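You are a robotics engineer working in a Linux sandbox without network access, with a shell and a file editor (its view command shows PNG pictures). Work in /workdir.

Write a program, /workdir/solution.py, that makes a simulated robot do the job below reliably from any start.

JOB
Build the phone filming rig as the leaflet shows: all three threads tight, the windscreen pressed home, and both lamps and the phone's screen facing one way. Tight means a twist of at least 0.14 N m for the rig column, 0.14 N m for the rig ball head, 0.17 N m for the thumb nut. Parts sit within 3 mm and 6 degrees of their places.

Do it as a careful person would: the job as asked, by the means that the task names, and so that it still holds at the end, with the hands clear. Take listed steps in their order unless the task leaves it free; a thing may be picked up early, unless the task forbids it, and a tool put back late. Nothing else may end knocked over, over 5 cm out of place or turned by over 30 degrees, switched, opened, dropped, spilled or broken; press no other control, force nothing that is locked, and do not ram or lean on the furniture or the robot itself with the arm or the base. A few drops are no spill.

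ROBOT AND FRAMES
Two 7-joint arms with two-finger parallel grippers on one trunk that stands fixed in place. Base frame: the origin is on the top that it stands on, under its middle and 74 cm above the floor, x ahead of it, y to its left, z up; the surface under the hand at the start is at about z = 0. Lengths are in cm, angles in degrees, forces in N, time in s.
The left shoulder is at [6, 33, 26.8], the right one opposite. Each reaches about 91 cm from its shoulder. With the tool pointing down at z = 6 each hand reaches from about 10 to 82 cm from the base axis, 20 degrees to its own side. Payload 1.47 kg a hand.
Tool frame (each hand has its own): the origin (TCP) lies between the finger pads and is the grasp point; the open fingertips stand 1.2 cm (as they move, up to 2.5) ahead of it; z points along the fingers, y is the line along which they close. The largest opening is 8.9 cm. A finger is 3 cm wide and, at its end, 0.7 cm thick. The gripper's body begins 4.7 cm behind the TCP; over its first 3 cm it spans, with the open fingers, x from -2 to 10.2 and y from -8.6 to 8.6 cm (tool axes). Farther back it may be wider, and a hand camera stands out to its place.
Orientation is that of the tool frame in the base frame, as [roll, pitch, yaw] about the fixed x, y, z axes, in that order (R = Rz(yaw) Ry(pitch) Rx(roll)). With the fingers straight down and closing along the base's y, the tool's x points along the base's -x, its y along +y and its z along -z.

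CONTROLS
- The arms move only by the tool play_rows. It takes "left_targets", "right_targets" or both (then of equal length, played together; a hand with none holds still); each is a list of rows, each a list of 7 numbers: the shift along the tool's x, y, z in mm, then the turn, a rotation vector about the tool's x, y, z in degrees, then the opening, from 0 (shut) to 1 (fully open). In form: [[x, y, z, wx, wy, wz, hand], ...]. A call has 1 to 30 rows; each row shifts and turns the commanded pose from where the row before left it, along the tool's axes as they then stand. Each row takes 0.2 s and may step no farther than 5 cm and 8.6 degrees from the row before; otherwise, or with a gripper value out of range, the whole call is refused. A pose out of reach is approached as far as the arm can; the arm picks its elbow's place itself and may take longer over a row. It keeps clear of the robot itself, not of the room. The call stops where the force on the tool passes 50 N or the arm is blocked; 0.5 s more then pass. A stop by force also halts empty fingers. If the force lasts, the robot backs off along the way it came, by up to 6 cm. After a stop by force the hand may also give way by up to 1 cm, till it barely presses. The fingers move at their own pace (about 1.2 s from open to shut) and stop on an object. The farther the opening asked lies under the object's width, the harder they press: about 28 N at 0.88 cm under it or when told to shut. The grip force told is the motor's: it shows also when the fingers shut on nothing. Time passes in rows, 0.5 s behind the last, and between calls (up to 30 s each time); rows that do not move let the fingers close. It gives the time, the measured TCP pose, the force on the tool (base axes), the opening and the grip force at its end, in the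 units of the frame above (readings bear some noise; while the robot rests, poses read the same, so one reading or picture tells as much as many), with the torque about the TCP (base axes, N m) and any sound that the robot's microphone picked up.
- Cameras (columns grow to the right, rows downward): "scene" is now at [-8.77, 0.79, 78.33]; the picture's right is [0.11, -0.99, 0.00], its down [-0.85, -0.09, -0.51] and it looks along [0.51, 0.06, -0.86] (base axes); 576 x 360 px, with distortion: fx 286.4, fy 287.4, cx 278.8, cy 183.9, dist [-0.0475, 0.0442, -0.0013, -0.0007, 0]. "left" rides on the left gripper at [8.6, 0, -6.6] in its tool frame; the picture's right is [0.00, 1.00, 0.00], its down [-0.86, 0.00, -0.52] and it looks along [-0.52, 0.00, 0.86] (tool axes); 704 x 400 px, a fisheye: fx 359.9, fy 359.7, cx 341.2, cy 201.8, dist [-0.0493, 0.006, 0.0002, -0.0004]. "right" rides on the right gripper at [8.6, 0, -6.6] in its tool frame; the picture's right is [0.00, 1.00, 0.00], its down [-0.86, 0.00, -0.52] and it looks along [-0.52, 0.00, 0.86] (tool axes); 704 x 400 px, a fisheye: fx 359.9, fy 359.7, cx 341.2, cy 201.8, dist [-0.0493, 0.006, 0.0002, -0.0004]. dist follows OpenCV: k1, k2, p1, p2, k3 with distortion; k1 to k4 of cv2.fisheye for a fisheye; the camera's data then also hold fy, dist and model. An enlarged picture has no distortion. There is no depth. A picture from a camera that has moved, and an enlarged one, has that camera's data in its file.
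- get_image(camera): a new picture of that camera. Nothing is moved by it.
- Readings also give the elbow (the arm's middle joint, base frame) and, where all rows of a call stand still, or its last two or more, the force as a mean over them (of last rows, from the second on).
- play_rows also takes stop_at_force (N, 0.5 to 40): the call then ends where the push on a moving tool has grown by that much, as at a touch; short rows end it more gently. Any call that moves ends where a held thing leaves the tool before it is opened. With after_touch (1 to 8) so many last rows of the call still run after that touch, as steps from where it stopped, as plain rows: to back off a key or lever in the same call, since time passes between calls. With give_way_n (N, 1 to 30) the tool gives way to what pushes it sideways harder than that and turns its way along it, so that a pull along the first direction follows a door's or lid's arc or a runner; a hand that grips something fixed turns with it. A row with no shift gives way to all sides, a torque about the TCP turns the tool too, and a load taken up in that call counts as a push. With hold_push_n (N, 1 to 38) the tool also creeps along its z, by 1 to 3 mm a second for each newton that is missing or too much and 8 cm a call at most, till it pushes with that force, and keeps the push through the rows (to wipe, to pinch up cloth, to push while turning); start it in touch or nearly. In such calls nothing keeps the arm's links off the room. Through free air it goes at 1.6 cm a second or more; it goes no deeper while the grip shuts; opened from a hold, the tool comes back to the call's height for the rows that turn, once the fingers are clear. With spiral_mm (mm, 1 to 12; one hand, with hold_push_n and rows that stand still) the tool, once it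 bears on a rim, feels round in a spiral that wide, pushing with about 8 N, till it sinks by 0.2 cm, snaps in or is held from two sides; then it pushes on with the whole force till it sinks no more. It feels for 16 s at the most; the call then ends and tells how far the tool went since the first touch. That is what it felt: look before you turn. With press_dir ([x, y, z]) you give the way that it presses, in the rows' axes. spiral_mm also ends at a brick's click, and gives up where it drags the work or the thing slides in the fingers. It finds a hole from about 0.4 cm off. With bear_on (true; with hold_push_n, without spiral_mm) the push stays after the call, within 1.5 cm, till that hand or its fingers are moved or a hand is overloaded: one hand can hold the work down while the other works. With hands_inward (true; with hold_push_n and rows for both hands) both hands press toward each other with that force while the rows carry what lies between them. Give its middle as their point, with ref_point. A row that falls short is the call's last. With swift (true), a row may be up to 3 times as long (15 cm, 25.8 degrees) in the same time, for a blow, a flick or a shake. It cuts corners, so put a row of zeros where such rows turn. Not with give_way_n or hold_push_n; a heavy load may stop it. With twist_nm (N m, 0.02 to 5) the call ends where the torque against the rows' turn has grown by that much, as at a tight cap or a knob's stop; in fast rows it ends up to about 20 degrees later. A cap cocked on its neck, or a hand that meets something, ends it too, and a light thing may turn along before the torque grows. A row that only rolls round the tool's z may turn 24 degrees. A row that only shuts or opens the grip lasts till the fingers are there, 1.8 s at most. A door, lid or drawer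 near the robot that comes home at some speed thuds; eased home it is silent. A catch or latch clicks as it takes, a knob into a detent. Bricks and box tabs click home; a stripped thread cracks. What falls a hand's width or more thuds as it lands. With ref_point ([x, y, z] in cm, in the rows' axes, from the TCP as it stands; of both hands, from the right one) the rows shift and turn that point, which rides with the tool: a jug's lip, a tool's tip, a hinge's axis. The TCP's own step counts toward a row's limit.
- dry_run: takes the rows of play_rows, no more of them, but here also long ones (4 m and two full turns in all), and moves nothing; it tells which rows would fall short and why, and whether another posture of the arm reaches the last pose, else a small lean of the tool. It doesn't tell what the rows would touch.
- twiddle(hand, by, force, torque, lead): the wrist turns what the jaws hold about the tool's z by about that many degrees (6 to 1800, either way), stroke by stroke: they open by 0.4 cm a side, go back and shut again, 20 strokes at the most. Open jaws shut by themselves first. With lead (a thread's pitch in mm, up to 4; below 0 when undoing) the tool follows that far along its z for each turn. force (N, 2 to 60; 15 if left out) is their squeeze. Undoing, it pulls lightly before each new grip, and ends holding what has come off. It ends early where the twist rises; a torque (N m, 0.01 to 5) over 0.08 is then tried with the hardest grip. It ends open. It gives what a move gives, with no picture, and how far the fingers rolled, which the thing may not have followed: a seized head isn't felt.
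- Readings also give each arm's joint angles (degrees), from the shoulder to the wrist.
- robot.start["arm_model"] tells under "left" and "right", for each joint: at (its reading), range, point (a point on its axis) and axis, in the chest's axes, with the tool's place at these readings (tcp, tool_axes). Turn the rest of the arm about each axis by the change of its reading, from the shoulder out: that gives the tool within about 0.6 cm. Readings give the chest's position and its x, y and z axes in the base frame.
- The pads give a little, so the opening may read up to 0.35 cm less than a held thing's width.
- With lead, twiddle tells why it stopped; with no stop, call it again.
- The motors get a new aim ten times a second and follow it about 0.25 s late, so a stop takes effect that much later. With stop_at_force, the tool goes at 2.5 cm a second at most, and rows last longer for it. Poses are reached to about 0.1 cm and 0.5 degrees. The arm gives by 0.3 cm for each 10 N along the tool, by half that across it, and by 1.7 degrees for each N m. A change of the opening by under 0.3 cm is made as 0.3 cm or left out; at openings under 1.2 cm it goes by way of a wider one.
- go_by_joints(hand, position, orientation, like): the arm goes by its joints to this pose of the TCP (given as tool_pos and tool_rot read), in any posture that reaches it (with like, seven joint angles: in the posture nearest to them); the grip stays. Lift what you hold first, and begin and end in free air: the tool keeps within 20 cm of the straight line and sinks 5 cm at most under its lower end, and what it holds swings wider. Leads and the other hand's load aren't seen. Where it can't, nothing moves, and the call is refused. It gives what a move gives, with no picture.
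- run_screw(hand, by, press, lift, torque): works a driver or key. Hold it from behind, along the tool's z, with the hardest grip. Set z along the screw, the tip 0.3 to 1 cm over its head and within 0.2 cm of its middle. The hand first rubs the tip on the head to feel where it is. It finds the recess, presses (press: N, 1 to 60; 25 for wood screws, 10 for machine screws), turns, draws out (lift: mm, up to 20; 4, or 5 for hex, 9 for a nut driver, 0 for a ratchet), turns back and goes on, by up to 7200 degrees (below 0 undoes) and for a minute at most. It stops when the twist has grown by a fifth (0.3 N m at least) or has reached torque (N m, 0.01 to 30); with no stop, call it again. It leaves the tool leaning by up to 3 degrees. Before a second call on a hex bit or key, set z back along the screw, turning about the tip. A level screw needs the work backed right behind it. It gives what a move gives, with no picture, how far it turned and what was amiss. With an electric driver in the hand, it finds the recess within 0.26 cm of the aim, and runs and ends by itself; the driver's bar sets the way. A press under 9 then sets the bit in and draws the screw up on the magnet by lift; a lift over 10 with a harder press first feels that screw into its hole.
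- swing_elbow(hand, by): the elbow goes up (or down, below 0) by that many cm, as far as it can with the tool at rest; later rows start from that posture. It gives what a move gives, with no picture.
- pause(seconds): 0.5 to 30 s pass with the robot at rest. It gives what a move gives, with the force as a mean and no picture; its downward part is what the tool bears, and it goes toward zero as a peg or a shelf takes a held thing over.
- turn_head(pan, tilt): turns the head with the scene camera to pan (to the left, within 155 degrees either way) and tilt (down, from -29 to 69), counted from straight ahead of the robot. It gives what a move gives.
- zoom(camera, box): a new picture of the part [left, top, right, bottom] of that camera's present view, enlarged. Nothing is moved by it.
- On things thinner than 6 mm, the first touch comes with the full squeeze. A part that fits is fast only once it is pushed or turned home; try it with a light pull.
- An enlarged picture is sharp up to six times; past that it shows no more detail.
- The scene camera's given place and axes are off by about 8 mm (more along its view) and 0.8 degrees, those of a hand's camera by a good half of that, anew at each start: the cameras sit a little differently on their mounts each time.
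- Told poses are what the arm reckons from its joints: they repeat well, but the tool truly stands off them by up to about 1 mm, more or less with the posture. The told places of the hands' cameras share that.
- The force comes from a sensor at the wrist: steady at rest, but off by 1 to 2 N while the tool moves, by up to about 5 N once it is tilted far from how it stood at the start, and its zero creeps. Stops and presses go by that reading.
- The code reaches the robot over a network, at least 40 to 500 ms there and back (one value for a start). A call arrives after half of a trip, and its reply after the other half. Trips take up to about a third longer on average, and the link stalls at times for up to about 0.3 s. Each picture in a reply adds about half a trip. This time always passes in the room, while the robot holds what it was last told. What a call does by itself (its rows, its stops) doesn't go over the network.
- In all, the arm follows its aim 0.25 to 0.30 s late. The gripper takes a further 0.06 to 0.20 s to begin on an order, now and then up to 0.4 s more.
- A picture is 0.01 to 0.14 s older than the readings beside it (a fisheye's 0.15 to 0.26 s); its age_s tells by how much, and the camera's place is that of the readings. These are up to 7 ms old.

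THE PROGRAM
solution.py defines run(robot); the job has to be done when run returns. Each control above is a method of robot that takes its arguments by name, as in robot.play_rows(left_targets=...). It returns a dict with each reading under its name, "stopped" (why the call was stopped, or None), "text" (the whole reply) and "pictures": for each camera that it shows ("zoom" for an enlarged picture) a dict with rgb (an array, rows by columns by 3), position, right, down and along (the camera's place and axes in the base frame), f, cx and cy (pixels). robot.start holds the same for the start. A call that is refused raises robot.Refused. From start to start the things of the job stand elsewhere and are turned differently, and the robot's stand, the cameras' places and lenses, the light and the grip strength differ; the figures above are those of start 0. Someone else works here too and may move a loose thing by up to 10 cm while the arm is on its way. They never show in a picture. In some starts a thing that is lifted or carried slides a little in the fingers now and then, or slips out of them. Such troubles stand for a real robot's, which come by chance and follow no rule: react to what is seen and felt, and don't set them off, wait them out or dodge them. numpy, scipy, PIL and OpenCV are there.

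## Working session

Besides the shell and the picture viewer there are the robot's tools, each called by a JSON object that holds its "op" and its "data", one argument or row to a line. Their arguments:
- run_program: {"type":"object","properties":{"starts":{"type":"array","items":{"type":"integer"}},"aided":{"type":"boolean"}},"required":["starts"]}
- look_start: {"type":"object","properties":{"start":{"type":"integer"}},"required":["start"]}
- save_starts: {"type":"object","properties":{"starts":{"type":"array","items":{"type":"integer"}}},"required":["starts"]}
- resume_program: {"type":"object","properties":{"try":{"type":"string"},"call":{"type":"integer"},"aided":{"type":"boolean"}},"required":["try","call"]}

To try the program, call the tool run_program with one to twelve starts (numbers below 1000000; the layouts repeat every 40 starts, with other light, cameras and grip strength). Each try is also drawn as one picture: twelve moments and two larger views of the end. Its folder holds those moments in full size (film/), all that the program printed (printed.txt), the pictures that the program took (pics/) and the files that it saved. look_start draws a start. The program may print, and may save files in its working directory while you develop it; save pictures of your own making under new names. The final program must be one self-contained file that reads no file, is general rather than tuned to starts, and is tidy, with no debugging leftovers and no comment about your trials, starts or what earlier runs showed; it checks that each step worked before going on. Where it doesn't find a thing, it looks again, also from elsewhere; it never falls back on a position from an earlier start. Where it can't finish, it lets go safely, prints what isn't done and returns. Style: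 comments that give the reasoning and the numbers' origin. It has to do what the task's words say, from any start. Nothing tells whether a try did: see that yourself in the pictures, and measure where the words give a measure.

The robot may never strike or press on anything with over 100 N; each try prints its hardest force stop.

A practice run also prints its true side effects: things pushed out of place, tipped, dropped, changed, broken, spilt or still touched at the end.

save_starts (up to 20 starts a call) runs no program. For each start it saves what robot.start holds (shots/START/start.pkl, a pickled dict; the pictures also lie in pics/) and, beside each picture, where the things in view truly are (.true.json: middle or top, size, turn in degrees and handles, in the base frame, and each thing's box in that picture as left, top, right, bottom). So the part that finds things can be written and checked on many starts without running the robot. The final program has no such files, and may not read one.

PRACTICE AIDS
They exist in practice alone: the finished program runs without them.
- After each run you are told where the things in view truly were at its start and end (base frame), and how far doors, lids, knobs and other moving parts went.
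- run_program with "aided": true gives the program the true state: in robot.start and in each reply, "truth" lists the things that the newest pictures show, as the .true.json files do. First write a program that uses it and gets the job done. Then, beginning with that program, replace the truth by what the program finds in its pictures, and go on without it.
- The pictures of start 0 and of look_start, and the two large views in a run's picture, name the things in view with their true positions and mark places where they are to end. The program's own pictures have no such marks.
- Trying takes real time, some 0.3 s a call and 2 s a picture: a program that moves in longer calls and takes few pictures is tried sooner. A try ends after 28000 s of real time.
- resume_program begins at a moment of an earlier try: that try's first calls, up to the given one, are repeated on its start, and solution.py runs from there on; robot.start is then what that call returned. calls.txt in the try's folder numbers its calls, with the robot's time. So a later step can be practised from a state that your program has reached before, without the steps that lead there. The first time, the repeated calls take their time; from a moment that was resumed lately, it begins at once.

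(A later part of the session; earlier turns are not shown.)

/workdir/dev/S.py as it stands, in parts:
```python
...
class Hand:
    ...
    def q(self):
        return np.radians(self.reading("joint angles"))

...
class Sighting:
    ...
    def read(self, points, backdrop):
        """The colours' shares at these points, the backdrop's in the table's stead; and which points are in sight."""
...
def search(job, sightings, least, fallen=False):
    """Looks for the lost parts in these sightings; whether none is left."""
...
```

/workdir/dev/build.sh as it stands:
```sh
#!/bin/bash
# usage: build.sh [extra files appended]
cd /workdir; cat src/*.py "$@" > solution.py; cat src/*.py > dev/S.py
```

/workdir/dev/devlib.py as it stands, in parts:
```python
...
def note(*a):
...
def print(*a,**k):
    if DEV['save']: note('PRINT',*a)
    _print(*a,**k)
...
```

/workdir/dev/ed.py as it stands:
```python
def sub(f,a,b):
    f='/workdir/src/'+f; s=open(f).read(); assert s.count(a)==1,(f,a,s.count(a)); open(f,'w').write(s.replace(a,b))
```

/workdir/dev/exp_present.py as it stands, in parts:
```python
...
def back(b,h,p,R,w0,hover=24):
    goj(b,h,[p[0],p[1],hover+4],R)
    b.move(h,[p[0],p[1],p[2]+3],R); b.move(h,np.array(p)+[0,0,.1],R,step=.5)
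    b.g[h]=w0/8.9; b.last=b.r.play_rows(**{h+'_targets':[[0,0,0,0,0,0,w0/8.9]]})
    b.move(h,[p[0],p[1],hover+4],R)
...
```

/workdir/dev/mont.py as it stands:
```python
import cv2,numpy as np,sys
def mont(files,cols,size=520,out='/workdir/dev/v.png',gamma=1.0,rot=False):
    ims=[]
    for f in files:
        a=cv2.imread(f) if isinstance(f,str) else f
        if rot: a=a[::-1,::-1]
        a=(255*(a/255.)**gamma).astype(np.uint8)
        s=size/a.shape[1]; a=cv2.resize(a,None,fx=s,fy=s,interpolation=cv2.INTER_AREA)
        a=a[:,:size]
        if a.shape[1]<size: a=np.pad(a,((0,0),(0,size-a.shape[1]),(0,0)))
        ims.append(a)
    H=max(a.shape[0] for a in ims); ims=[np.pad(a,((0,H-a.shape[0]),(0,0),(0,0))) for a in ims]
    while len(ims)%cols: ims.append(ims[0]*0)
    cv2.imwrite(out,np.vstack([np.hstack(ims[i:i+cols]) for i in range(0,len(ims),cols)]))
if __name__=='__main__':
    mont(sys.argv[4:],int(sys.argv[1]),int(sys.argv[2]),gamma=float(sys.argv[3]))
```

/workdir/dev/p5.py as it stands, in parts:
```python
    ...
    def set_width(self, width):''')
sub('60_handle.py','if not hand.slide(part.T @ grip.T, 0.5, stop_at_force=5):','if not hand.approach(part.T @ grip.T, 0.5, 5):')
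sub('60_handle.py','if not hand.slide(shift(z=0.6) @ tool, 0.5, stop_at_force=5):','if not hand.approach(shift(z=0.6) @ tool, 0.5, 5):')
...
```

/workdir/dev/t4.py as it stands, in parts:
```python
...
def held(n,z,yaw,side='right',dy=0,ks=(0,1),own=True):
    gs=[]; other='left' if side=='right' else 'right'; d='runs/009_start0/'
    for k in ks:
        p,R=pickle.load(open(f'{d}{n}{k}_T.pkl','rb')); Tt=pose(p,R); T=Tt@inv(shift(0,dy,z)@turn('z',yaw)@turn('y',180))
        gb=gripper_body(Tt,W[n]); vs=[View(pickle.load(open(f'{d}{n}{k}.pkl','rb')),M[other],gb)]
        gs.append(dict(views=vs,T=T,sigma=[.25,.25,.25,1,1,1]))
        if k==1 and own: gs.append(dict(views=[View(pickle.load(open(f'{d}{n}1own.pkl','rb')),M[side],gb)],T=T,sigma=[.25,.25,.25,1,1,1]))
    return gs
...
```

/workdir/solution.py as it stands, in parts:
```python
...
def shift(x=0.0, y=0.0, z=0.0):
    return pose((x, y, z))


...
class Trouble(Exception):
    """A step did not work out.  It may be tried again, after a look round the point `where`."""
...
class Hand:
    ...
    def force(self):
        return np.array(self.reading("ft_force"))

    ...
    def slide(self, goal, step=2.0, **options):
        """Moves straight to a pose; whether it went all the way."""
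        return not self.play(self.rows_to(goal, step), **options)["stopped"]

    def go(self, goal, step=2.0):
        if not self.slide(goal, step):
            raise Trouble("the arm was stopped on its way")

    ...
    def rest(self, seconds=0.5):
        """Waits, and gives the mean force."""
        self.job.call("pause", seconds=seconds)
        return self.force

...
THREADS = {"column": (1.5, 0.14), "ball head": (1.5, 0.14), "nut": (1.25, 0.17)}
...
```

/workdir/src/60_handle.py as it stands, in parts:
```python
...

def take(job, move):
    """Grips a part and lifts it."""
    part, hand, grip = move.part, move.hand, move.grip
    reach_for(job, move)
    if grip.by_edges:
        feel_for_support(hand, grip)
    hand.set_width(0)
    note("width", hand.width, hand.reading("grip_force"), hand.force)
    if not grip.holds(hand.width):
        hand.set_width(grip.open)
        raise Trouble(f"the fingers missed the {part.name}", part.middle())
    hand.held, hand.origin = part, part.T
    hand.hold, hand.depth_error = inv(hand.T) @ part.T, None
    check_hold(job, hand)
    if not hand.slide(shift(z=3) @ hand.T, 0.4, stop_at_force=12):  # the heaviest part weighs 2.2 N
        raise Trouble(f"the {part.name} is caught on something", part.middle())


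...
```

```bash
cd /workdir && python - <<'E'
import glob,re,numpy as np,collections
z=[];d=collections.defaultdict(list)
for f in sorted(glob.glob('runs/03[2-9]_*/log.txt')+glob.glob('runs/045_*/log.txt')):
    L=open(f).read().split('\n')
    for i,l in enumerate(L):
        m=re.search(r'\] width \S+ \S+ \[(.*)\]',l)
        if m: z.append(float(m.group(1).split()[2]))
        if '] checkpoint' in l or 'rig is built' in l:
            m=re.search(r'measure (.*) (\d) q(\S+) n\d+ \[(.*)\]',L[i-1])
            if m: v=np.array(m.group(4).split(),float); d[m.group(1)].append([np.linalg.norm(v[:3]),v[2],np.linalg.norm(v[3:]),float(m.group(3)),int(m.group(2))])
print('empty-hand z force at grips: min %.1f max %.1f n %d'%(min(z),max(z),len(z)))
for k,v in d.items():
    v=np.array(v); print('%-14s n%3d dist mean %.2f max %.2f | z mean %.2f sd %.2f | angle max %.1f | q min %.2f | 2nd view %d'%(k,len(v),v[:,0].mean(),v[:,0].max(),v[:,1].mean(),v[:,1].std(),v[:,2].max(),v[:,3].min(),(v[:,4]==2).sum()))
E
grep -c "doesn't sit" runs/03[2-9]_*/printed.txt runs/04*/printed.txt | grep -v ":0"; sed -n '/^def put_back/,/^def recover/p' src/70_job.py
```

```text
empty-hand z force at grips: min -3.4 max 4.9 n 601
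column         n 33 dist mean 0.14 max 0.27 | z mean 0.12 sd 0.03 | angle max 1.0 | q min 0.63 | 2nd view 0
ball head      n 33 dist mean 0.16 max 0.25 | z mean 0.15 sd 0.02 | angle max 0.6 | q min 0.88 | 2nd view 0
bar            n 33 dist mean 0.09 max 0.17 | z mean -0.01 sd 0.06 | angle max 1.0 | q min 0.97 | 2nd view 0
nut            n 33 dist mean 0.11 max 0.20 | z mean 0.09 sd 0.03 | angle max 0.4 | q min 1.00 | 2nd view 0
lamp 1         n 33 dist mean 0.07 max 0.17 | z mean -0.05 sd 0.04 | angle max 2.5 | q min 0.77 | 2nd view 0
cradle         n 33 dist mean 0.09 max 0.16 | z mean -0.08 sd 0.03 | angle max 0.5 | q min 0.77 | 2nd view 0
microphone     n 33 dist mean 0.05 max 0.12 | z mean -0.02 sd 0.03 | angle max 1.3 | q min 0.95 | 2nd view 0
lamp 2         n 33 dist mean 0.08 max 0.18 | z mean -0.05 sd 0.06 | angle max 2.1 | q min 0.84 | 2nd view 0
windscreen     n 33 dist mean 0.06 max 0.11 | z mean 0.04 sd 0.03 | angle max 0.9 | q min 0.99 | 2nd view 0
white filter   n 32 dist mean 0.08 max 0.13 | z mean 0.03 sd 0.04 | angle max 0.8 | q min 0.95 | 2nd view 0
phone          n 31 dist mean 0.09 max 0.19 | z mean -0.00 sd 0.05 | angle max 1.3 | q min 0.88 | 2nd view 0
orange filter  n 31 dist mean 0.10 max 0.27 | z mean 0.03 sd 0.06 | angle max 0.6 | q min 0.96 | 2nd view 0
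runs/045_start4045/printed.txt:1
def put_back(job, hand):
    part = hand.held
    if part.name in RACK and lean(hand.origin) < 10:
        depth = EMPTY_RACK.all_corners[:, 2].max() - hand.origin[2, 3]
        hand.travel(shift(z=depth + 2) @ hand.origin @ inv(hand.hold))
        check_hold(job, hand)
        lower_in(job, hand, hand.origin, depth)
        open_hand(hand)
        part.T = hand.origin
        draw_back(hand, part)
    else:
        put_down(job, hand, hand.origin, job.move.q[0])


def free_hand(job, hand, first_try):
    """Puts back what the hand holds, and gets the fingers clear."""
    if hand.held:
        part = hand.held
        if not hand.slide(shift(z=3) @ hand.T, 0.4, stop_at_force=8):  # it is caught, so it won't fall
            open_hand(hand)
            draw_back(hand, part)
        elif first_try:
            put_back(job, hand)
        else:
            set_aside(job, hand)
            look_again(job, part.middle())
    elif not hand.parked and hand.gap_at(hand.room(), hand.q) < 2:
        hand.set_width(hand.width + 1)
        hand.slide(hand.T @ shift(z=-7), 0.7, stop_at_force=10)


def recover(job, trouble):
```

```bash
cd /workdir/dev && python - <<'E'
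from ed import sub
sub('60_handle.py','''def take(job, move):
''','''def lift(hand, force):
    """Lifts the held part by 3 cm with at most this added force; whether it came.  If not, the hand goes back.

    A hand that was pulling already could raise the whole stand that way, so the load is weighed as well:
    the stand has over 16 N, the heaviest part 2.2 N, and the reading may be 5 N off.
    """
    start = hand.T
    if hand.slide(shift(z=3) @ start, 0.4, stop_at_force=force) and hand.force[2] > -10:
        return True
    note("lift", hand.force, (hand.T - start)[:3, 3])
    hand.slide(start, 0.2)
    return False


def take(job, move):
''')
sub('60_handle.py','''    if not hand.slide(shift(z=3) @ hand.T, 0.4, stop_at_force=12):  # the heaviest part weighs 2.2 N
''','''    if not lift(hand, 12):
''')
sub('70_job.py','''        if not hand.slide(shift(z=3) @ hand.T, 0.4, stop_at_force=8):  # it is caught, so it won't fall
''','''        if not lift(hand, 8):  # it is caught, so it won't fall
''')
E
cat > e62.py <<'E'

# test of lift(): each thread is broken off once while the hand is already pulling at it
LEFT=dict(zip(THREADS,(0.3,0.4,0.0)))
_start_thread=start_thread
def start_thread(job,hand,goal,entry):
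    name=hand.held.name; _start_thread(job,hand,goal,entry)
    if name in LEFT:
        up=LEFT.pop(name)
        if up: hand.go(shift(z=up)@hand.T,0.1)
        note('pulling',hand.rest()); raise Trouble('broken off on purpose',goal[:3,3])
E
cd /workdir && python dev/final.py && cp solution.py dev/final_v5.py && diff dev/final_v4.py solution.py; bash dev/build.sh dev/devlib.py dev/e62.py && python -c "import solution"
```

```text
2566 lines; longest 120 ; over 120: 0
unused def run
1976a1977,1989
> def lift(hand, force):
>     """Lifts the held part by 3 cm with at most this added force; whether it came.  If not, the hand goes back.
> 
>     A hand that was pulling already could raise the whole stand that way, so the load is weighed as well:
>     the stand has over 16 N, the heaviest part 2.2 N, and the reading may be 5 N off.
>     """
>     start = hand.T
>     if hand.slide(shift(z=3) @ start, 0.4, stop_at_force=force) and hand.force[2] > -10:
>         return True
>     hand.slide(start, 0.2)
>     return False
> 
> 
1990c2003
<     if not hand.slide(shift(z=3) @ hand.T, 0.4, stop_at_force=12):  # the heaviest part weighs 2.2 N
---
>     if not lift(hand, 12):
2487c2500
<         if not hand.slide(shift(z=3) @ hand.T, 0.4, stop_at_force=8):  # it is caught, so it won't fall
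---
>         if not lift(hand, 8):  # it is caught, so it won't fall
```

{"op": "run_program", "data": {
  "starts": [4043,4047,4051]
}}

```text
start 4043: the program ran to its end; ended at 2040 s after 1028 calls; force stops 0; side effects: none; picture: runs/046_start4043/film.png
truly, at the start (base frame, cm): cross bar middle [15.9, 15.3, 1.2], turned 96.0 degrees; video lamp middle [30.0, -21.5, 3.4], turned 175.0 degrees; white lamp filter middle [37.0, -39.0, 4.8], turned -90.0 degrees; video lamp middle [24.0, -6.1, 3.4], turned -62.0 degrees; orange lamp filter middle [41.0, -39.0, 4.8], turned -90.0 degrees; phone cradle middle [44.8, -23.4, 3.5], turned 58.0 degrees; teal phone middle [45.5, -39.0, 8.0], turned -90.0 degrees; rig microphone middle [22.4, -47.2, 3.8], turned -31.0 degrees; rig column middle [31.5, 25.5, 1.2], turned 56.0 degrees; rig ball head middle [47.4, 14.6, 1.9], turned -34.0 degrees; thumb nut middle [38.5, 8.6, 1.1], turned -7.0 degrees; foam windscreen middle [37.0, -29.3, 1.7], turned 64.0 degrees; weighted rig base middle [37.5, -4.5, 1.4], turned -90.0 degrees; leaflet middle [64.3, -4.3, 13.3], turned -90.0 degrees
truly, at the end (base frame, cm): cross bar middle [37.2, -4.2, 15.3], turned 86.0 degrees; video lamp middle [36.1, -18.7, 18.7], turned -94.0 degrees; white lamp filter middle [36.9, 10.3, 20.5], turned -94.0 degrees; video lamp middle [38.0, 10.3, 18.6], turned -94.0 degrees; orange lamp filter middle [35.1, -18.6, 20.5], turned -94.0 degrees; phone cradle middle [37.6, 2.2, 18.8], turned -94.0 degrees; teal phone middle [37.5, 2.2, 24.9], turned -94.0 degrees; rig microphone middle [36.8, -10.6, 19.1], turned -4.0 degrees; rig column middle [37.1, -4.2, 5.4], turned -82.0 degrees; rig ball head middle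 [37.4, -3.9, 12.0], turned 46.0 degrees; thumb nut middle [37.1, -4.2, 16.4], turned -24.0 degrees; foam windscreen middle [36.8, -10.6, 22.2], turned -28.0 degrees
Fitting the column: broken off on purpose.
The column is tight at 0.20 N m.
Fitting the ball head: broken off on purpose.
Fitting the ball head: the ball head isn't where it was.
The ball head is tight at 0.21 N m.
Fitting the nut: broken off on purpose.
The nut is tight at 0.24 N m.
The rig is built.

start 4047: the program ran to its end; ended at 1596 s after 912 calls; force stops 0; side effects: none; picture: runs/046_start4047/film.png
truly, at the start (base frame, cm): cross bar middle [19.8, 56.6, 1.2], turned -137.0 degrees; video lamp middle [24.7, 19.8, 3.4], turned -107.0 degrees; white lamp filter middle [37.0, -9.0, 4.8], turned -90.0 degrees; video lamp middle [59.8, -17.3, 3.4], turned -152.0 degrees; orange lamp filter middle [41.0, -9.0, 4.8], turned -90.0 degrees; phone cradle middle [27.6, -12.8, 3.5], turned -16.0 degrees; teal phone middle [45.5, -9.0, 8.0], turned -90.0 degrees; rig microphone middle [25.0, -5.1, 3.8], turned -156.0 degrees; rig column middle [44.2, 13.4, 1.2], turned -41.0 degrees; rig ball head middle [24.7, 29.7, 1.9], turned -82.0 degrees; thumb nut middle [35.2, 39.8, 1.1], turned 169.0 degrees; foam windscreen middle [32.8, 8.6, 1.7], turned 101.0 degrees; weighted rig base middle [37.5, 25.5, 1.4], turned -90.0 degrees; leaflet middle [68.4, 30.0, 13.3], turned -93.0 degrees
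truly, at the end (base frame, cm): cross bar middle [36.9, 25.3, 15.3], turned 82.0 degrees; video lamp middle [38.8, 39.7, 18.6], turned -98.0 degrees; white lamp filter middle [37.8, 39.9, 20.5], turned -98.0 degrees; video lamp middle [34.7, 11.0, 18.7], turned -98.0 degrees; orange lamp filter middle [33.6, 11.2, 20.5], turned -98.0 degrees; phone cradle middle [37.8, 31.7, 18.8], turned -98.0 degrees; teal phone middle [37.7, 31.6, 24.9], turned -98.0 degrees; rig microphone middle [36.0, 19.0, 19.1], turned -98.0 degrees; rig column middle [36.8, 25.4, 5.4], turned 32.0 degrees; rig ball head middle [37.1, 25.8, 12.0], turned 56.0 degrees; thumb nut middle [36.8, 25.4, 16.4], turned 161.0 degrees; foam windscreen middle [36.0, 19.0, 22.2], turned -7.0 degrees
Fitting the column: broken off on purpose.
The column is tight at 0.20 N m.
Fitting the ball head: broken off on purpose.
The ball head is tight at 0.23 N m.
Fitting the nut: broken off on purpose.
The nut is tight at 0.23 N m.
The rig is built.

start 4051: the program ran to its end; ended at 1871 s after 986 calls; force stops 0; side effects: none; picture: runs/046_start4051/film.png
truly, at the start (base frame, cm): cross bar middle [16.6, 48.6, 1.2], turned -5.0 degrees; video lamp middle [45.7, -23.5, 3.4], turned 129.0 degrees; white lamp filter middle [32.0, -24.0, 4.8], turned -90.0 degrees; video lamp middle [23.6, -5.2, 3.4], turned 58.0 degrees; orange lamp filter middle [36.0, -24.0, 4.8], turned -90.0 degrees; phone cradle middle [34.5, -2.1, 3.5], turned 92.0 degrees; teal phone middle [40.5, -24.0, 8.0], turned -90.0 degrees; rig microphone middle [45.0, 1.8, 3.8], turned 9.0 degrees; rig column middle [18.1, 7.9, 1.2], turned 118.0 degrees; rig ball head middle [34.7, 29.4, 1.9], turned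 -154.0 degrees; thumb nut middle [23.0, 23.1, 1.1], turned 147.0 degrees; foam windscreen middle [16.1, -3.2, 1.7], turned 162.0 degrees; leaflet middle [61.8, 5.8, 13.3], turned -86.0 degrees; weighted rig base middle [32.5, 10.5, 1.4], turned -90.0 degrees
truly, at the end (base frame, cm): cross bar middle [32.3, 10.7, 15.3], turned -91.0 degrees; video lamp middle [31.9, -3.8, 18.7], turned -91.0 degrees; white lamp filter middle [31.4, 25.2, 20.5], turned -91.0 degrees; video lamp middle [32.4, 25.2, 18.6], turned -91.0 degrees; orange lamp filter middle [30.8, -3.7, 20.5], turned -91.0 degrees; phone cradle middle [32.4, 17.1, 18.8], turned -91.0 degrees; teal phone middle [32.5, 17.2, 24.9], turned -91.0 degrees; rig microphone middle [32.2, 4.3, 19.1], turned -1.0 degrees; rig column middle [32.3, 10.6, 5.4], turned 104.0 degrees; rig ball head middle [32.6, 11.0, 12.0], turned 58.0 degrees; thumb nut middle [32.3, 10.6, 16.4], turned 122.0 degrees; foam windscreen middle [32.2, 4.3, 22.2], turned 6.0 degrees
Fitting the column: broken off on purpose.
The column is tight at 0.29 N m.
Fitting the ball head: broken off on purpose.
The ball head is tight at 0.22 N m.
Fitting the nut: broken off on purpose.
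The nut is tight at 0.26 N m.
The rig is built.
```

```bash
cd /workdir && python dev/final.py && md5sum solution.py dev/final_v5.py; grep -h "pulling\|\] lift\|\] pull\|drive_home\|PRINT" runs/046_*/log.txt | cut -c1-150
```

```text
2566 lines; longest 120 ; over 120: 0
unused def run
68385516d40e4019a28d2410da4f81f9  solution.py
68385516d40e4019a28d2410da4f81f9  dev/final_v5.py
[162 277] pull 7.00
[165 281] pulling [ -0.2 -0.4 -16.3]
[165 281] PRINT Fitting the column: broken off on purpose.
[166 284] lift [ -0.4 -0.2 -16.7] [0.04 0.04 3.48]
[204 423] PRINT The column is tight at 0.20 N m.
[275 538] pull 4.60
[278 542] pulling [ -0.2 -0.3 -17.3]
[278 542] PRINT Fitting the ball head: broken off on purpose.
[279 545] lift [ 0. -0.2 -17.5] [ 0.05 -0.1 3.66]
[331 656] PRINT Fitting the ball head: the ball head isn't where it was.
[436 932] PRINT The ball head is tight at 0.21 N m.
[633 1280] pull 2.80
[635 1282] pulling [ 0.6 -1.1 -8.8]
[635 1282] PRINT Fitting the nut: broken off on purpose.
[637 1285] lift [-4.4 5.1 -3.8] [-0.15 0.13 -0.14]
[700 1492] PRINT The nut is tight at 0.24 N m.
[1028 2040] PRINT The rig is built.
[166 254] pull 4.90
[169 258] pulling [ 0.4 5.3 -3.1]
[169 258] PRINT Fitting the column: broken off on purpose.
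[171 261] lift [-4.9 -6.2 2.7] [-0.1 -0.31 0.01]
[210 386] PRINT The column is tight at 0.20 N m.
[315 558] pull 5.00
[318 561] pulling [ 0.2 -0.3 -17.3]
[318 561] PRINT Fitting the ball head: broken off on purpose.
[319 564] lift [ 0.2 -0.3 -17.4] [ 0.22 -0.09 3.56]
[356 695] PRINT The ball head is tight at 0.23 N m.
[501 905] pull 5.90
[503 907] pulling [ 0. 2.4 -8.6]
[503 907] PRINT Fitting the nut: broken off on purpose.
[505 909] lift [-7. 2.7 -1.6] [-0.12 0.01 -0.04]
[569 1097] PRINT The nut is tight at 0.23 N m.
[912 1596] PRINT The rig is built.
[169 278] pull 5.80
[172 282] pulling [ -0.2 0.1 -16.7]
[172 282] PRINT Fitting the column: broken off on purpose.
[173 286] lift [ -0.4 -0.2 -16.8] [ 0.12 -0.06 3.52]
[212 424] PRINT The column is tight at 0.29 N m.
[285 537] pull 5.10
[288 541] pulling [ 1. -0.4 -16.7]
[288 541] PRINT Fitting the ball head: broken off on purpose.
[289 544] lift [ -0.1 0.2 -18. ] [-0.03 -0.09 3.51]
[329 686] PRINT The ball head is tight at 0.22 N m.
[571 1106] pull 5.30
[573 1109] pulling [ 0.7 -0.2 -0.4]
[573 1109] PRINT Fitting the nut: broken off on purpose.
[575 1112] lift [0.4 0.9 0. ] [-0.03 -0.04 -0.01]
[646 1317] PRINT The nut is tight at 0.26 N m.
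[986 1871] PRINT The rig is built.
```

```bash
cd /workdir && md5sum solution.py dev/final_v5.py
```

```text
68385516d40e4019a28d2410da4f81f9  solution.py
68385516d40e4019a28d2410da4f81f9  dev/final_v5.py
```

{"op": "run_program", "data": {
  "starts": [5001,5008,5015,5022,5027,5034]
}}

```text
start 5001: the program ran to its end; ended at 2126 s after 991 calls; force stops 0; side effects: none; picture: runs/047_start5001/film.png
truly, at the start (base frame, cm): cross bar middle [15.0, 16.9, 1.2], turned -88.0 degrees; video lamp middle [0.0, -46.8, 3.4], turned 61.0 degrees; white lamp filter middle [27.0, -44.0, 4.8], turned -90.0 degrees; video lamp middle [35.3, -32.3, 3.4], turned 59.0 degrees; orange lamp filter middle [31.0, -44.0, 4.8], turned -90.0 degrees; phone cradle middle [21.3, -46.6, 3.5], turned 171.0 degrees; teal phone middle [35.5, -44.0, 8.0], turned -90.0 degrees; rig microphone middle [32.3, 11.0, 3.8], turned 129.0 degrees; rig column middle [25.0, 20.2, 1.2], turned -43.0 degrees; rig ball head middle [41.5, -6.5, 1.9], turned -132.0 degrees; thumb nut middle [27.1, 10.9, 1.1], turned 125.0 degrees; foam windscreen middle [23.7, -25.5, 1.7], turned -25.0 degrees; leaflet middle [60.0, -11.1, 13.3], turned -88.0 degrees; weighted rig base middle [27.5, -9.5, 1.4], turned -90.0 degrees
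truly, at the end (base frame, cm): cross bar middle [27.5, -9.4, 15.3], turned -99.0 degrees; video lamp middle [25.0, -23.7, 18.7], turned -100.0 degrees; white lamp filter middle [28.6, 5.1, 20.5], turned -100.0 degrees; video lamp middle [29.7, 4.9, 18.6], turned -100.0 degrees; orange lamp filter middle [23.9, -23.5, 20.5], turned -100.0 degrees; phone cradle middle [28.5, -3.1, 18.8], turned -100.0 degrees; teal phone middle [28.5, -3.0, 24.9], turned -100.0 degrees; rig microphone middle [26.4, -15.7, 19.1], turned 81.0 degrees; rig column middle [27.5, -9.5, 5.4], turned 43.0 degrees; rig ball head middle [27.3, -9.1, 12.0], turned 111.0 degrees; thumb nut middle [27.5, -9.5, 16.4], turned 35.0 degrees; foam windscreen middle [26.4, -15.7, 22.2], turned 89.0 degrees
The column is tight at 0.20 N m.
The ball head is tight at 0.21 N m.
Fitting the bar: the bar isn't where it was.
The nut is tight at 0.23 N m.
Fitting the white filter: the white filter slipped.
The rig is built.

start 5008: the program ran to its end; ended at 1670 s after 909 calls; force stops 0; side effects: none; picture: runs/047_start5008/film.png
truly, at the start (base frame, cm): cross bar middle [17.2, 9.5, 1.2], turned 68.0 degrees; video lamp middle [25.7, -11.8, 3.4], turned 171.0 degrees; white lamp filter middle [37.0, -39.0, 4.8], turned -90.0 degrees; video lamp middle [39.6, -16.3, 3.4], turned -10.0 degrees; orange lamp filter middle [41.0, -39.0, 4.8], turned -90.0 degrees; phone cradle middle [42.0, -48.2, 3.5], turned 105.0 degrees; teal phone middle [45.5, -39.0, 8.0], turned -90.0 degrees; rig microphone middle [53.1, -40.3, 3.8], turned -9.0 degrees; rig column middle [47.8, 13.5, 1.2], turned 123.0 degrees; rig ball head middle [33.8, 11.5, 1.9], turned -150.0 degrees;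 thumb nut middle [32.0, 32.7, 1.1], turned -138.0 degrees; foam windscreen middle [23.8, -20.3, 1.7], turned 12.0 degrees; weighted rig base middle [37.5, -4.5, 1.4], turned -90.0 degrees; leaflet middle [69.8, -8.0, 13.3], turned -88.0 degrees
truly, at the end (base frame, cm): cross bar middle [37.5, -4.4, 15.3], turned 82.0 degrees; video lamp middle [39.4, 9.9, 18.6], turned -98.0 degrees; white lamp filter middle [38.4, 10.0, 20.5], turned -98.0 degrees; video lamp middle [35.3, -18.8, 18.7], turned -98.0 degrees; orange lamp filter middle [34.2, -18.6, 20.5], turned -98.0 degrees; phone cradle middle [38.4, 1.9, 18.8], turned -99.0 degrees; teal phone middle [38.4, 1.9, 24.9], turned -99.0 degrees; rig microphone middle [36.6, -10.8, 19.1], turned -8.0 degrees; rig column middle [37.5, -4.5, 5.4], turned -12.0 degrees; rig ball head middle [38.0, -4.6, 12.0], turned -14.0 degrees; thumb nut middle [37.5, -4.5, 16.4], turned 173.0 degrees; foam windscreen middle [36.6, -10.8, 22.2], turned 62.0 degrees
Fitting the column: the column slipped.
Fitting the column: the column slipped.
The column is tight at 0.21 N m.
The ball head is tight at 0.23 N m.
The nut is tight at 0.29 N m.
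The rig is built.

start 5015: the program ran to its end; ended at 1473 s after 829 calls; force stops 0; side effects: none; picture: runs/047_start5015/film.png
truly, at the start (base frame, cm): cross bar middle [40.6, -8.1, 1.2], turned 170.0 degrees; video lamp middle [55.3, -52.7, 3.4], turned -179.0 degrees; white lamp filter middle [37.0, -59.0, 4.8], turned -90.0 degrees; video lamp middle [10.0, -56.9, 3.4], turned 5.0 degrees; orange lamp filter middle [41.0, -59.0, 4.8], turned -90.0 degrees; phone cradle middle [46.5, -46.7, 3.5], turned -98.0 degrees; teal phone middle [45.5, -59.0, 8.0], turned -90.0 degrees; rig microphone middle [36.3, -48.6, 3.8], turned 61.0 degrees; rig column middle [53.8, -23.1, 1.2], turned -37.0 degrees; rig ball head middle [12.3, -4.0, 1.9], turned -24.0 degrees; thumb nut middle [48.1, 8.5, 1.1], turned 84.0 degrees; foam windscreen middle [25.4, -19.4, 1.7], turned -14.0 degrees; leaflet middle [70.0, -22.9, 13.3], turned -92.0 degrees; weighted rig base middle [37.5, -24.5, 1.4], turned -90.0 degrees
truly, at the end (base frame, cm): cross bar middle [37.5, -24.5, 15.3], turned 81.0 degrees; video lamp middle [39.7, -10.1, 18.6], turned -99.0 degrees; white lamp filter middle [38.7, -10.0, 20.5], turned 81.0 degrees; video lamp middle [35.1, -38.8, 18.7], turned -99.0 degrees; orange lamp filter middle [34.0, -38.7, 20.5], turned -99.0 degrees; phone cradle middle [38.5, -18.2, 18.8], turned -99.0 degrees; teal phone middle [38.5, -18.1, 24.9], turned -99.0 degrees; rig microphone middle [36.5, -30.8, 19.1], turned 81.0 degrees; rig column middle [37.5, -24.5, 5.4], turned 160.0 degrees; rig ball head middle [38.0, -24.5, 12.0], turned -6.0 degrees; thumb nut middle [37.5, -24.5, 16.4], turned 24.0 degrees; foam windscreen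 middle [36.5, -30.8, 22.2], turned -23.0 degrees
The column is tight at 0.28 N m.
The ball head is tight at 0.24 N m.
Fitting the bar: the bar isn't where it was.
The nut is tight at 0.25 N m.
The rig is built.

start 5022: the program ran to its end; ended at 1476 s after 841 calls; force stops 0; side effects: none; picture: runs/047_start5022/film.png
truly, at the start (base frame, cm): cross bar middle [43.0, 40.1, 1.2], turned 177.0 degrees; video lamp middle [53.4, -19.4, 3.4], turned -107.0 degrees; white lamp filter middle [37.0, -29.0, 4.8], turned -90.0 degrees; video lamp middle [52.5, -7.1, 3.4], turned -37.0 degrees; orange lamp filter middle [41.0, -29.0, 4.8], turned -90.0 degrees; phone cradle middle [35.3, -16.6, 3.5], turned 108.0 degrees; teal phone middle [45.5, -29.0, 8.0], turned -90.0 degrees; rig microphone middle [51.4, -37.0, 3.8], turned -93.0 degrees; rig column middle [21.1, 14.0, 1.2], turned -147.0 degrees; rig ball head middle [15.0, 25.9, 1.9], turned -160.0 degrees; thumb nut middle [21.5, 42.4, 1.1], turned 174.0 degrees; foam windscreen middle [47.3, 23.7, 1.7], turned 149.0 degrees; leaflet middle [68.1, -3.6, 13.3], turned -87.0 degrees; weighted rig base middle [37.5, 5.5, 1.4], turned -90.0 degrees
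truly, at the end (base frame, cm): cross bar middle [37.5, 5.5, 15.3], turned 86.0 degrees; video lamp middle [36.2, -8.9, 18.7], turned -95.0 degrees; white lamp filter middle [37.4, 20.0, 20.5], turned -94.0 degrees; video lamp middle [38.5, 19.9, 18.6], turned -94.0 degrees; orange lamp filter middle [35.2, -8.8, 20.5], turned -94.0 degrees; phone cradle middle [38.0, 11.9, 18.8], turned -94.0 degrees; teal phone middle [38.0, 11.9, 24.9], turned -94.0 degrees; rig microphone middle [37.0, -0.9, 19.1], turned -4.0 degrees; rig column middle [37.5, 5.5, 5.4], turned 107.0 degrees; rig ball head middle [37.9, 5.8, 12.0], turned 32.0 degrees; thumb nut middle [37.5, 5.5, 16.4], turned 93.0 degrees; foam windscreen middle [37.0, -0.9, 22.2], turned -147.0 degrees
The column is tight at 0.28 N m.
The ball head is tight at 0.24 N m.
The nut is tight at 0.26 N m.
The rig is built.

start 5027: the program ran to its end; ended at 1742 s after 844 calls; force stops 0; side effects: none; picture: runs/047_start5027/film.png
truly, at the start (base frame, cm): cross bar middle [19.4, 27.4, 1.2], turned -84.0 degrees; video lamp middle [53.2, -24.5, 3.4], turned 84.0 degrees; white lamp filter middle [37.0, -29.0, 4.8], turned -90.0 degrees; video lamp middle [36.7, -20.1, 3.4], turned 23.0 degrees; orange lamp filter middle [41.0, -29.0, 4.8], turned -90.0 degrees; phone cradle middle [25.1, -11.0, 3.5], turned 142.0 degrees; teal phone middle [45.5, -29.0, 8.0], turned -90.0 degrees; rig microphone middle [48.8, 8.6, 3.8], turned 22.0 degrees; rig column middle [52.8, 15.3, 1.2], turned 127.0 degrees; rig ball head middle [34.0, 31.6, 1.9], turned 99.0 degrees; thumb nut middle [45.1, 50.3, 1.1], turned 13.0 degrees; foam windscreen middle [52.6, -13.2, 1.7], turned -116.0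 degrees; weighted rig base middle [37.5, 5.5, 1.4], turned -90.0 degrees; leaflet middle [68.9, -0.7, 13.3], turned -92.0 degrees
truly, at the end (base frame, cm): cross bar middle [37.5, 5.5, 15.3], turned 77.0 degrees; video lamp middle [34.2, -8.6, 18.7], turned -102.0 degrees; white lamp filter middle [39.4, 19.9, 20.5], turned -102.0 degrees; video lamp middle [40.5, 19.7, 18.7], turned -102.0 degrees; orange lamp filter middle [33.2, -8.3, 20.5], turned -102.0 degrees; phone cradle middle [38.9, 11.8, 18.8], turned -102.0 degrees; teal phone middle [38.8, 11.8, 24.9], turned -102.0 degrees; rig microphone middle [36.1, -0.8, 19.1], turned 78.0 degrees; rig column middle [37.5, 5.5, 5.4], turned 109.0 degrees; rig ball head middle [37.9, 5.4, 12.0], turned -23.0 degrees; thumb nut middle [37.5, 5.6, 16.4], turned -99.0 degrees; foam windscreen middle [36.1, -0.7, 22.2], turned 35.0 degrees
The column is tight at 0.23 N m.
Fitting the ball head: the ball head isn't where it was.
The ball head is tight at 0.22 N m.
The nut is tight at 0.27 N m.
The rig is built.

start 5034: the program ran to its end; ended at 1526 s after 852 calls; force stops 0; side effects: none; picture: runs/047_start5034/film.png
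truly, at the start (base frame, cm): cross bar middle [28.6, 25.2, 1.2], turned 179.0 degrees; video lamp middle [47.6, -6.3, 3.4], turned 79.0 degrees; white lamp filter middle [37.0, -29.0, 4.8], turned -90.0 degrees; video lamp middle [61.0, -32.9, 3.4], turned 113.0 degrees; orange lamp filter middle [41.0, -29.0, 4.8], turned -90.0 degrees; phone cradle middle [12.6, -6.4, 3.5], turned -1.0 degrees; teal phone middle [45.5, -29.0, 8.0], turned -90.0 degrees; rig microphone middle [23.3, 0.6, 3.8], turned 125.0 degrees; rig column middle [48.4, 18.7, 1.2], turned 0.0 degrees; rig ball head middle [14.3, 5.0, 1.9], turned 81.0 degrees; thumb nut middle [33.6, 44.3, 1.1], turned -86.0 degrees; foam windscreen middle [30.7, -7.0, 1.7], turned 5.0 degrees; weighted rig base middle [37.5, 5.5, 1.4], turned -90.0 degrees; leaflet middle [70.2, -2.0, 13.3], turned -92.0 degrees
truly, at the end (base frame, cm): cross bar middle [37.5, 5.5, 15.3], turned -100.0 degrees; video lamp middle [39.9, 19.8, 18.6], turned -100.0 degrees; white lamp filter middle [38.9, 19.9, 20.5], turned -100.0 degrees; video lamp middle [34.7, -8.7, 18.7], turned -101.0 degrees; orange lamp filter middle [33.6, -8.5, 20.5], turned -100.0 degrees; phone cradle middle [38.7, 11.8, 18.8], turned -100.0 degrees; teal phone middle [38.7, 11.8, 24.9], turned -100.0 degrees; rig microphone middle [36.3, -0.8, 19.1], turned 170.0 degrees; rig column middle [37.5, 5.5, 5.4], turned 137.0 degrees; rig ball head middle [37.5, 6.0, 12.0], turned 86.0 degrees; thumb nut middle [37.5, 5.5, 16.4], turned 165.0 degrees; foam windscreen middle [36.3, -0.8, 22.2], turned -2.0 degrees
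Fitting the column: the column slipped.
The column is tight at 0.21 N m.
The ball head is tight at 0.25 N m.
The nut is tight at 0.26 N m.
Fitting the windscreen: the windscreen isn't where it was.
The rig is built.
```

```bash
cd /workdir && md5sum solution.py && python dev/mont.py 4 400 0.6 $(ls runs/047_start5015/pics/*zoom.png | sort -V | tail -n 25 | sed -n '1,3p;9p;17,19p;25p') $(ls runs/047_start5001/pics/*zoom.png | sort -V | tail -n 40 | sed -n '1,12p')
```

```text
68385516d40e4019a28d2410da4f81f9  solution.py
```

View /workdir/dev/v.png

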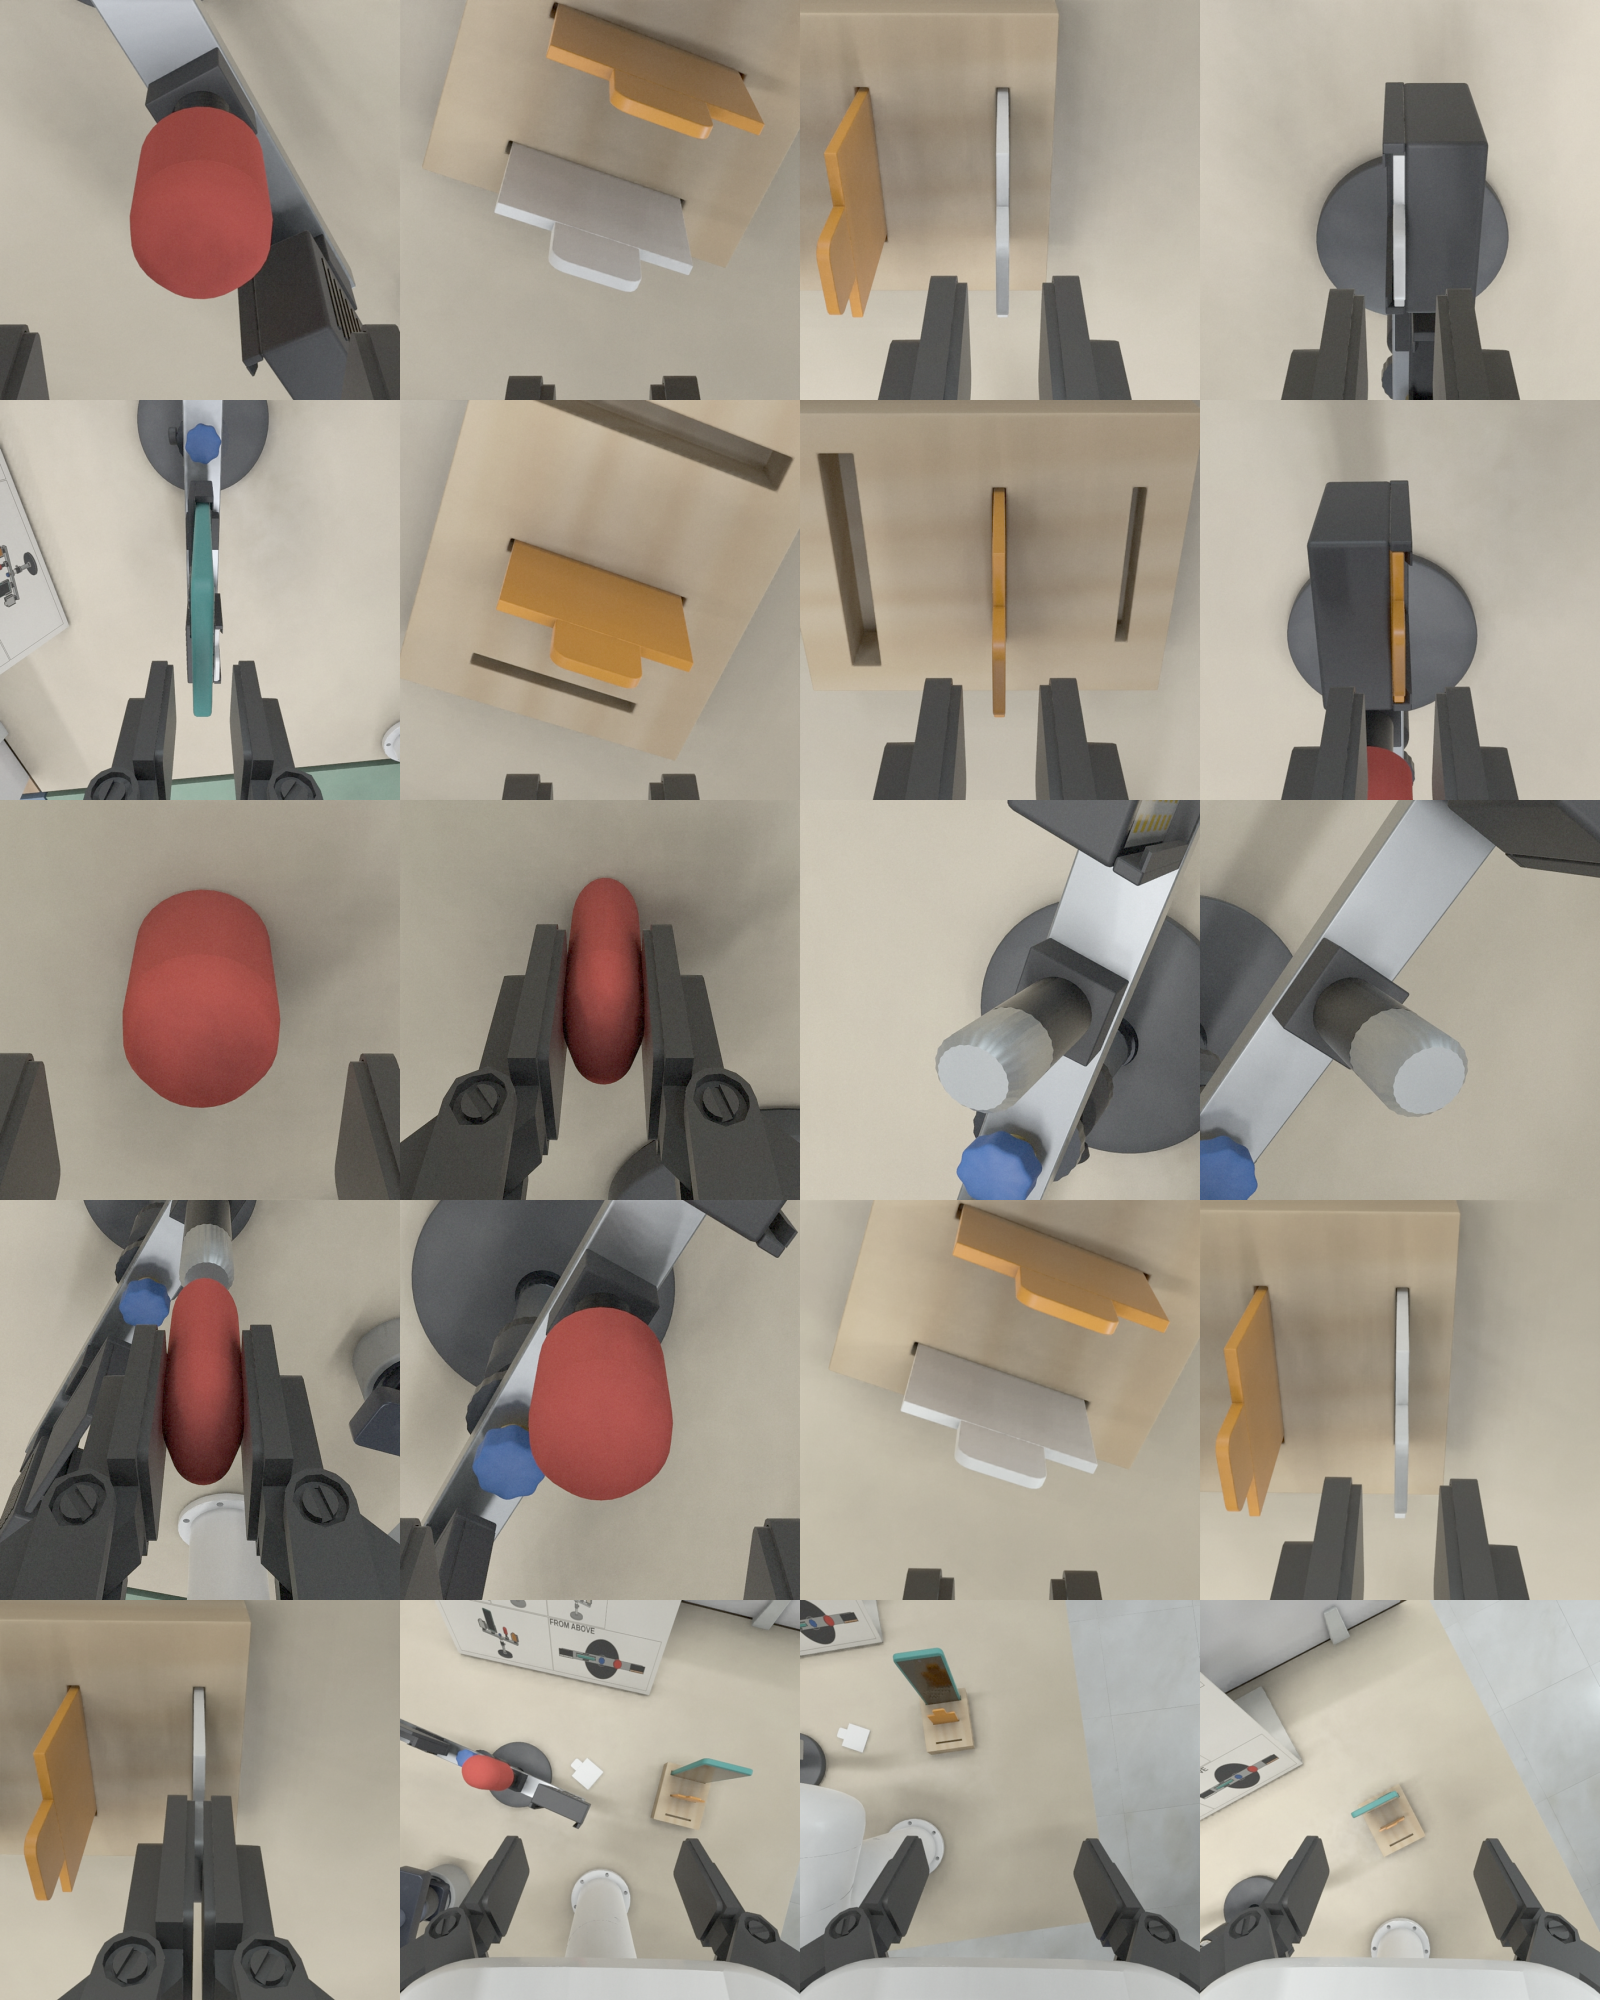

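View /workdir/runs/047_start5015/film.png

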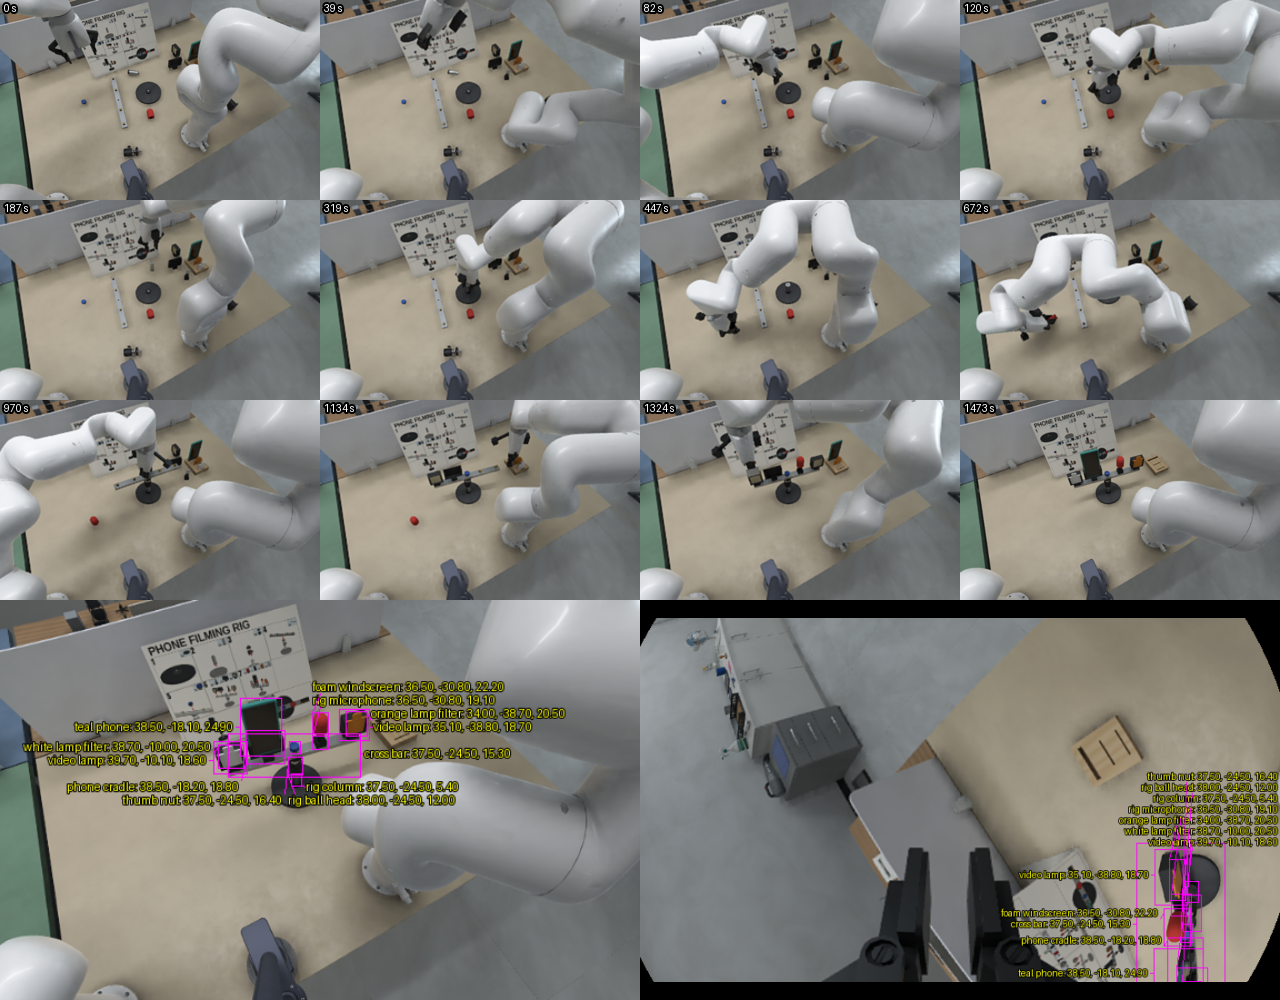

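```bash
cd /workdir && md5sum solution.py dev/final_v5.py
```

```text
68385516d40e4019a28d2410da4f81f9  solution.py
68385516d40e4019a28d2410da4f81f9  dev/final_v5.py
```

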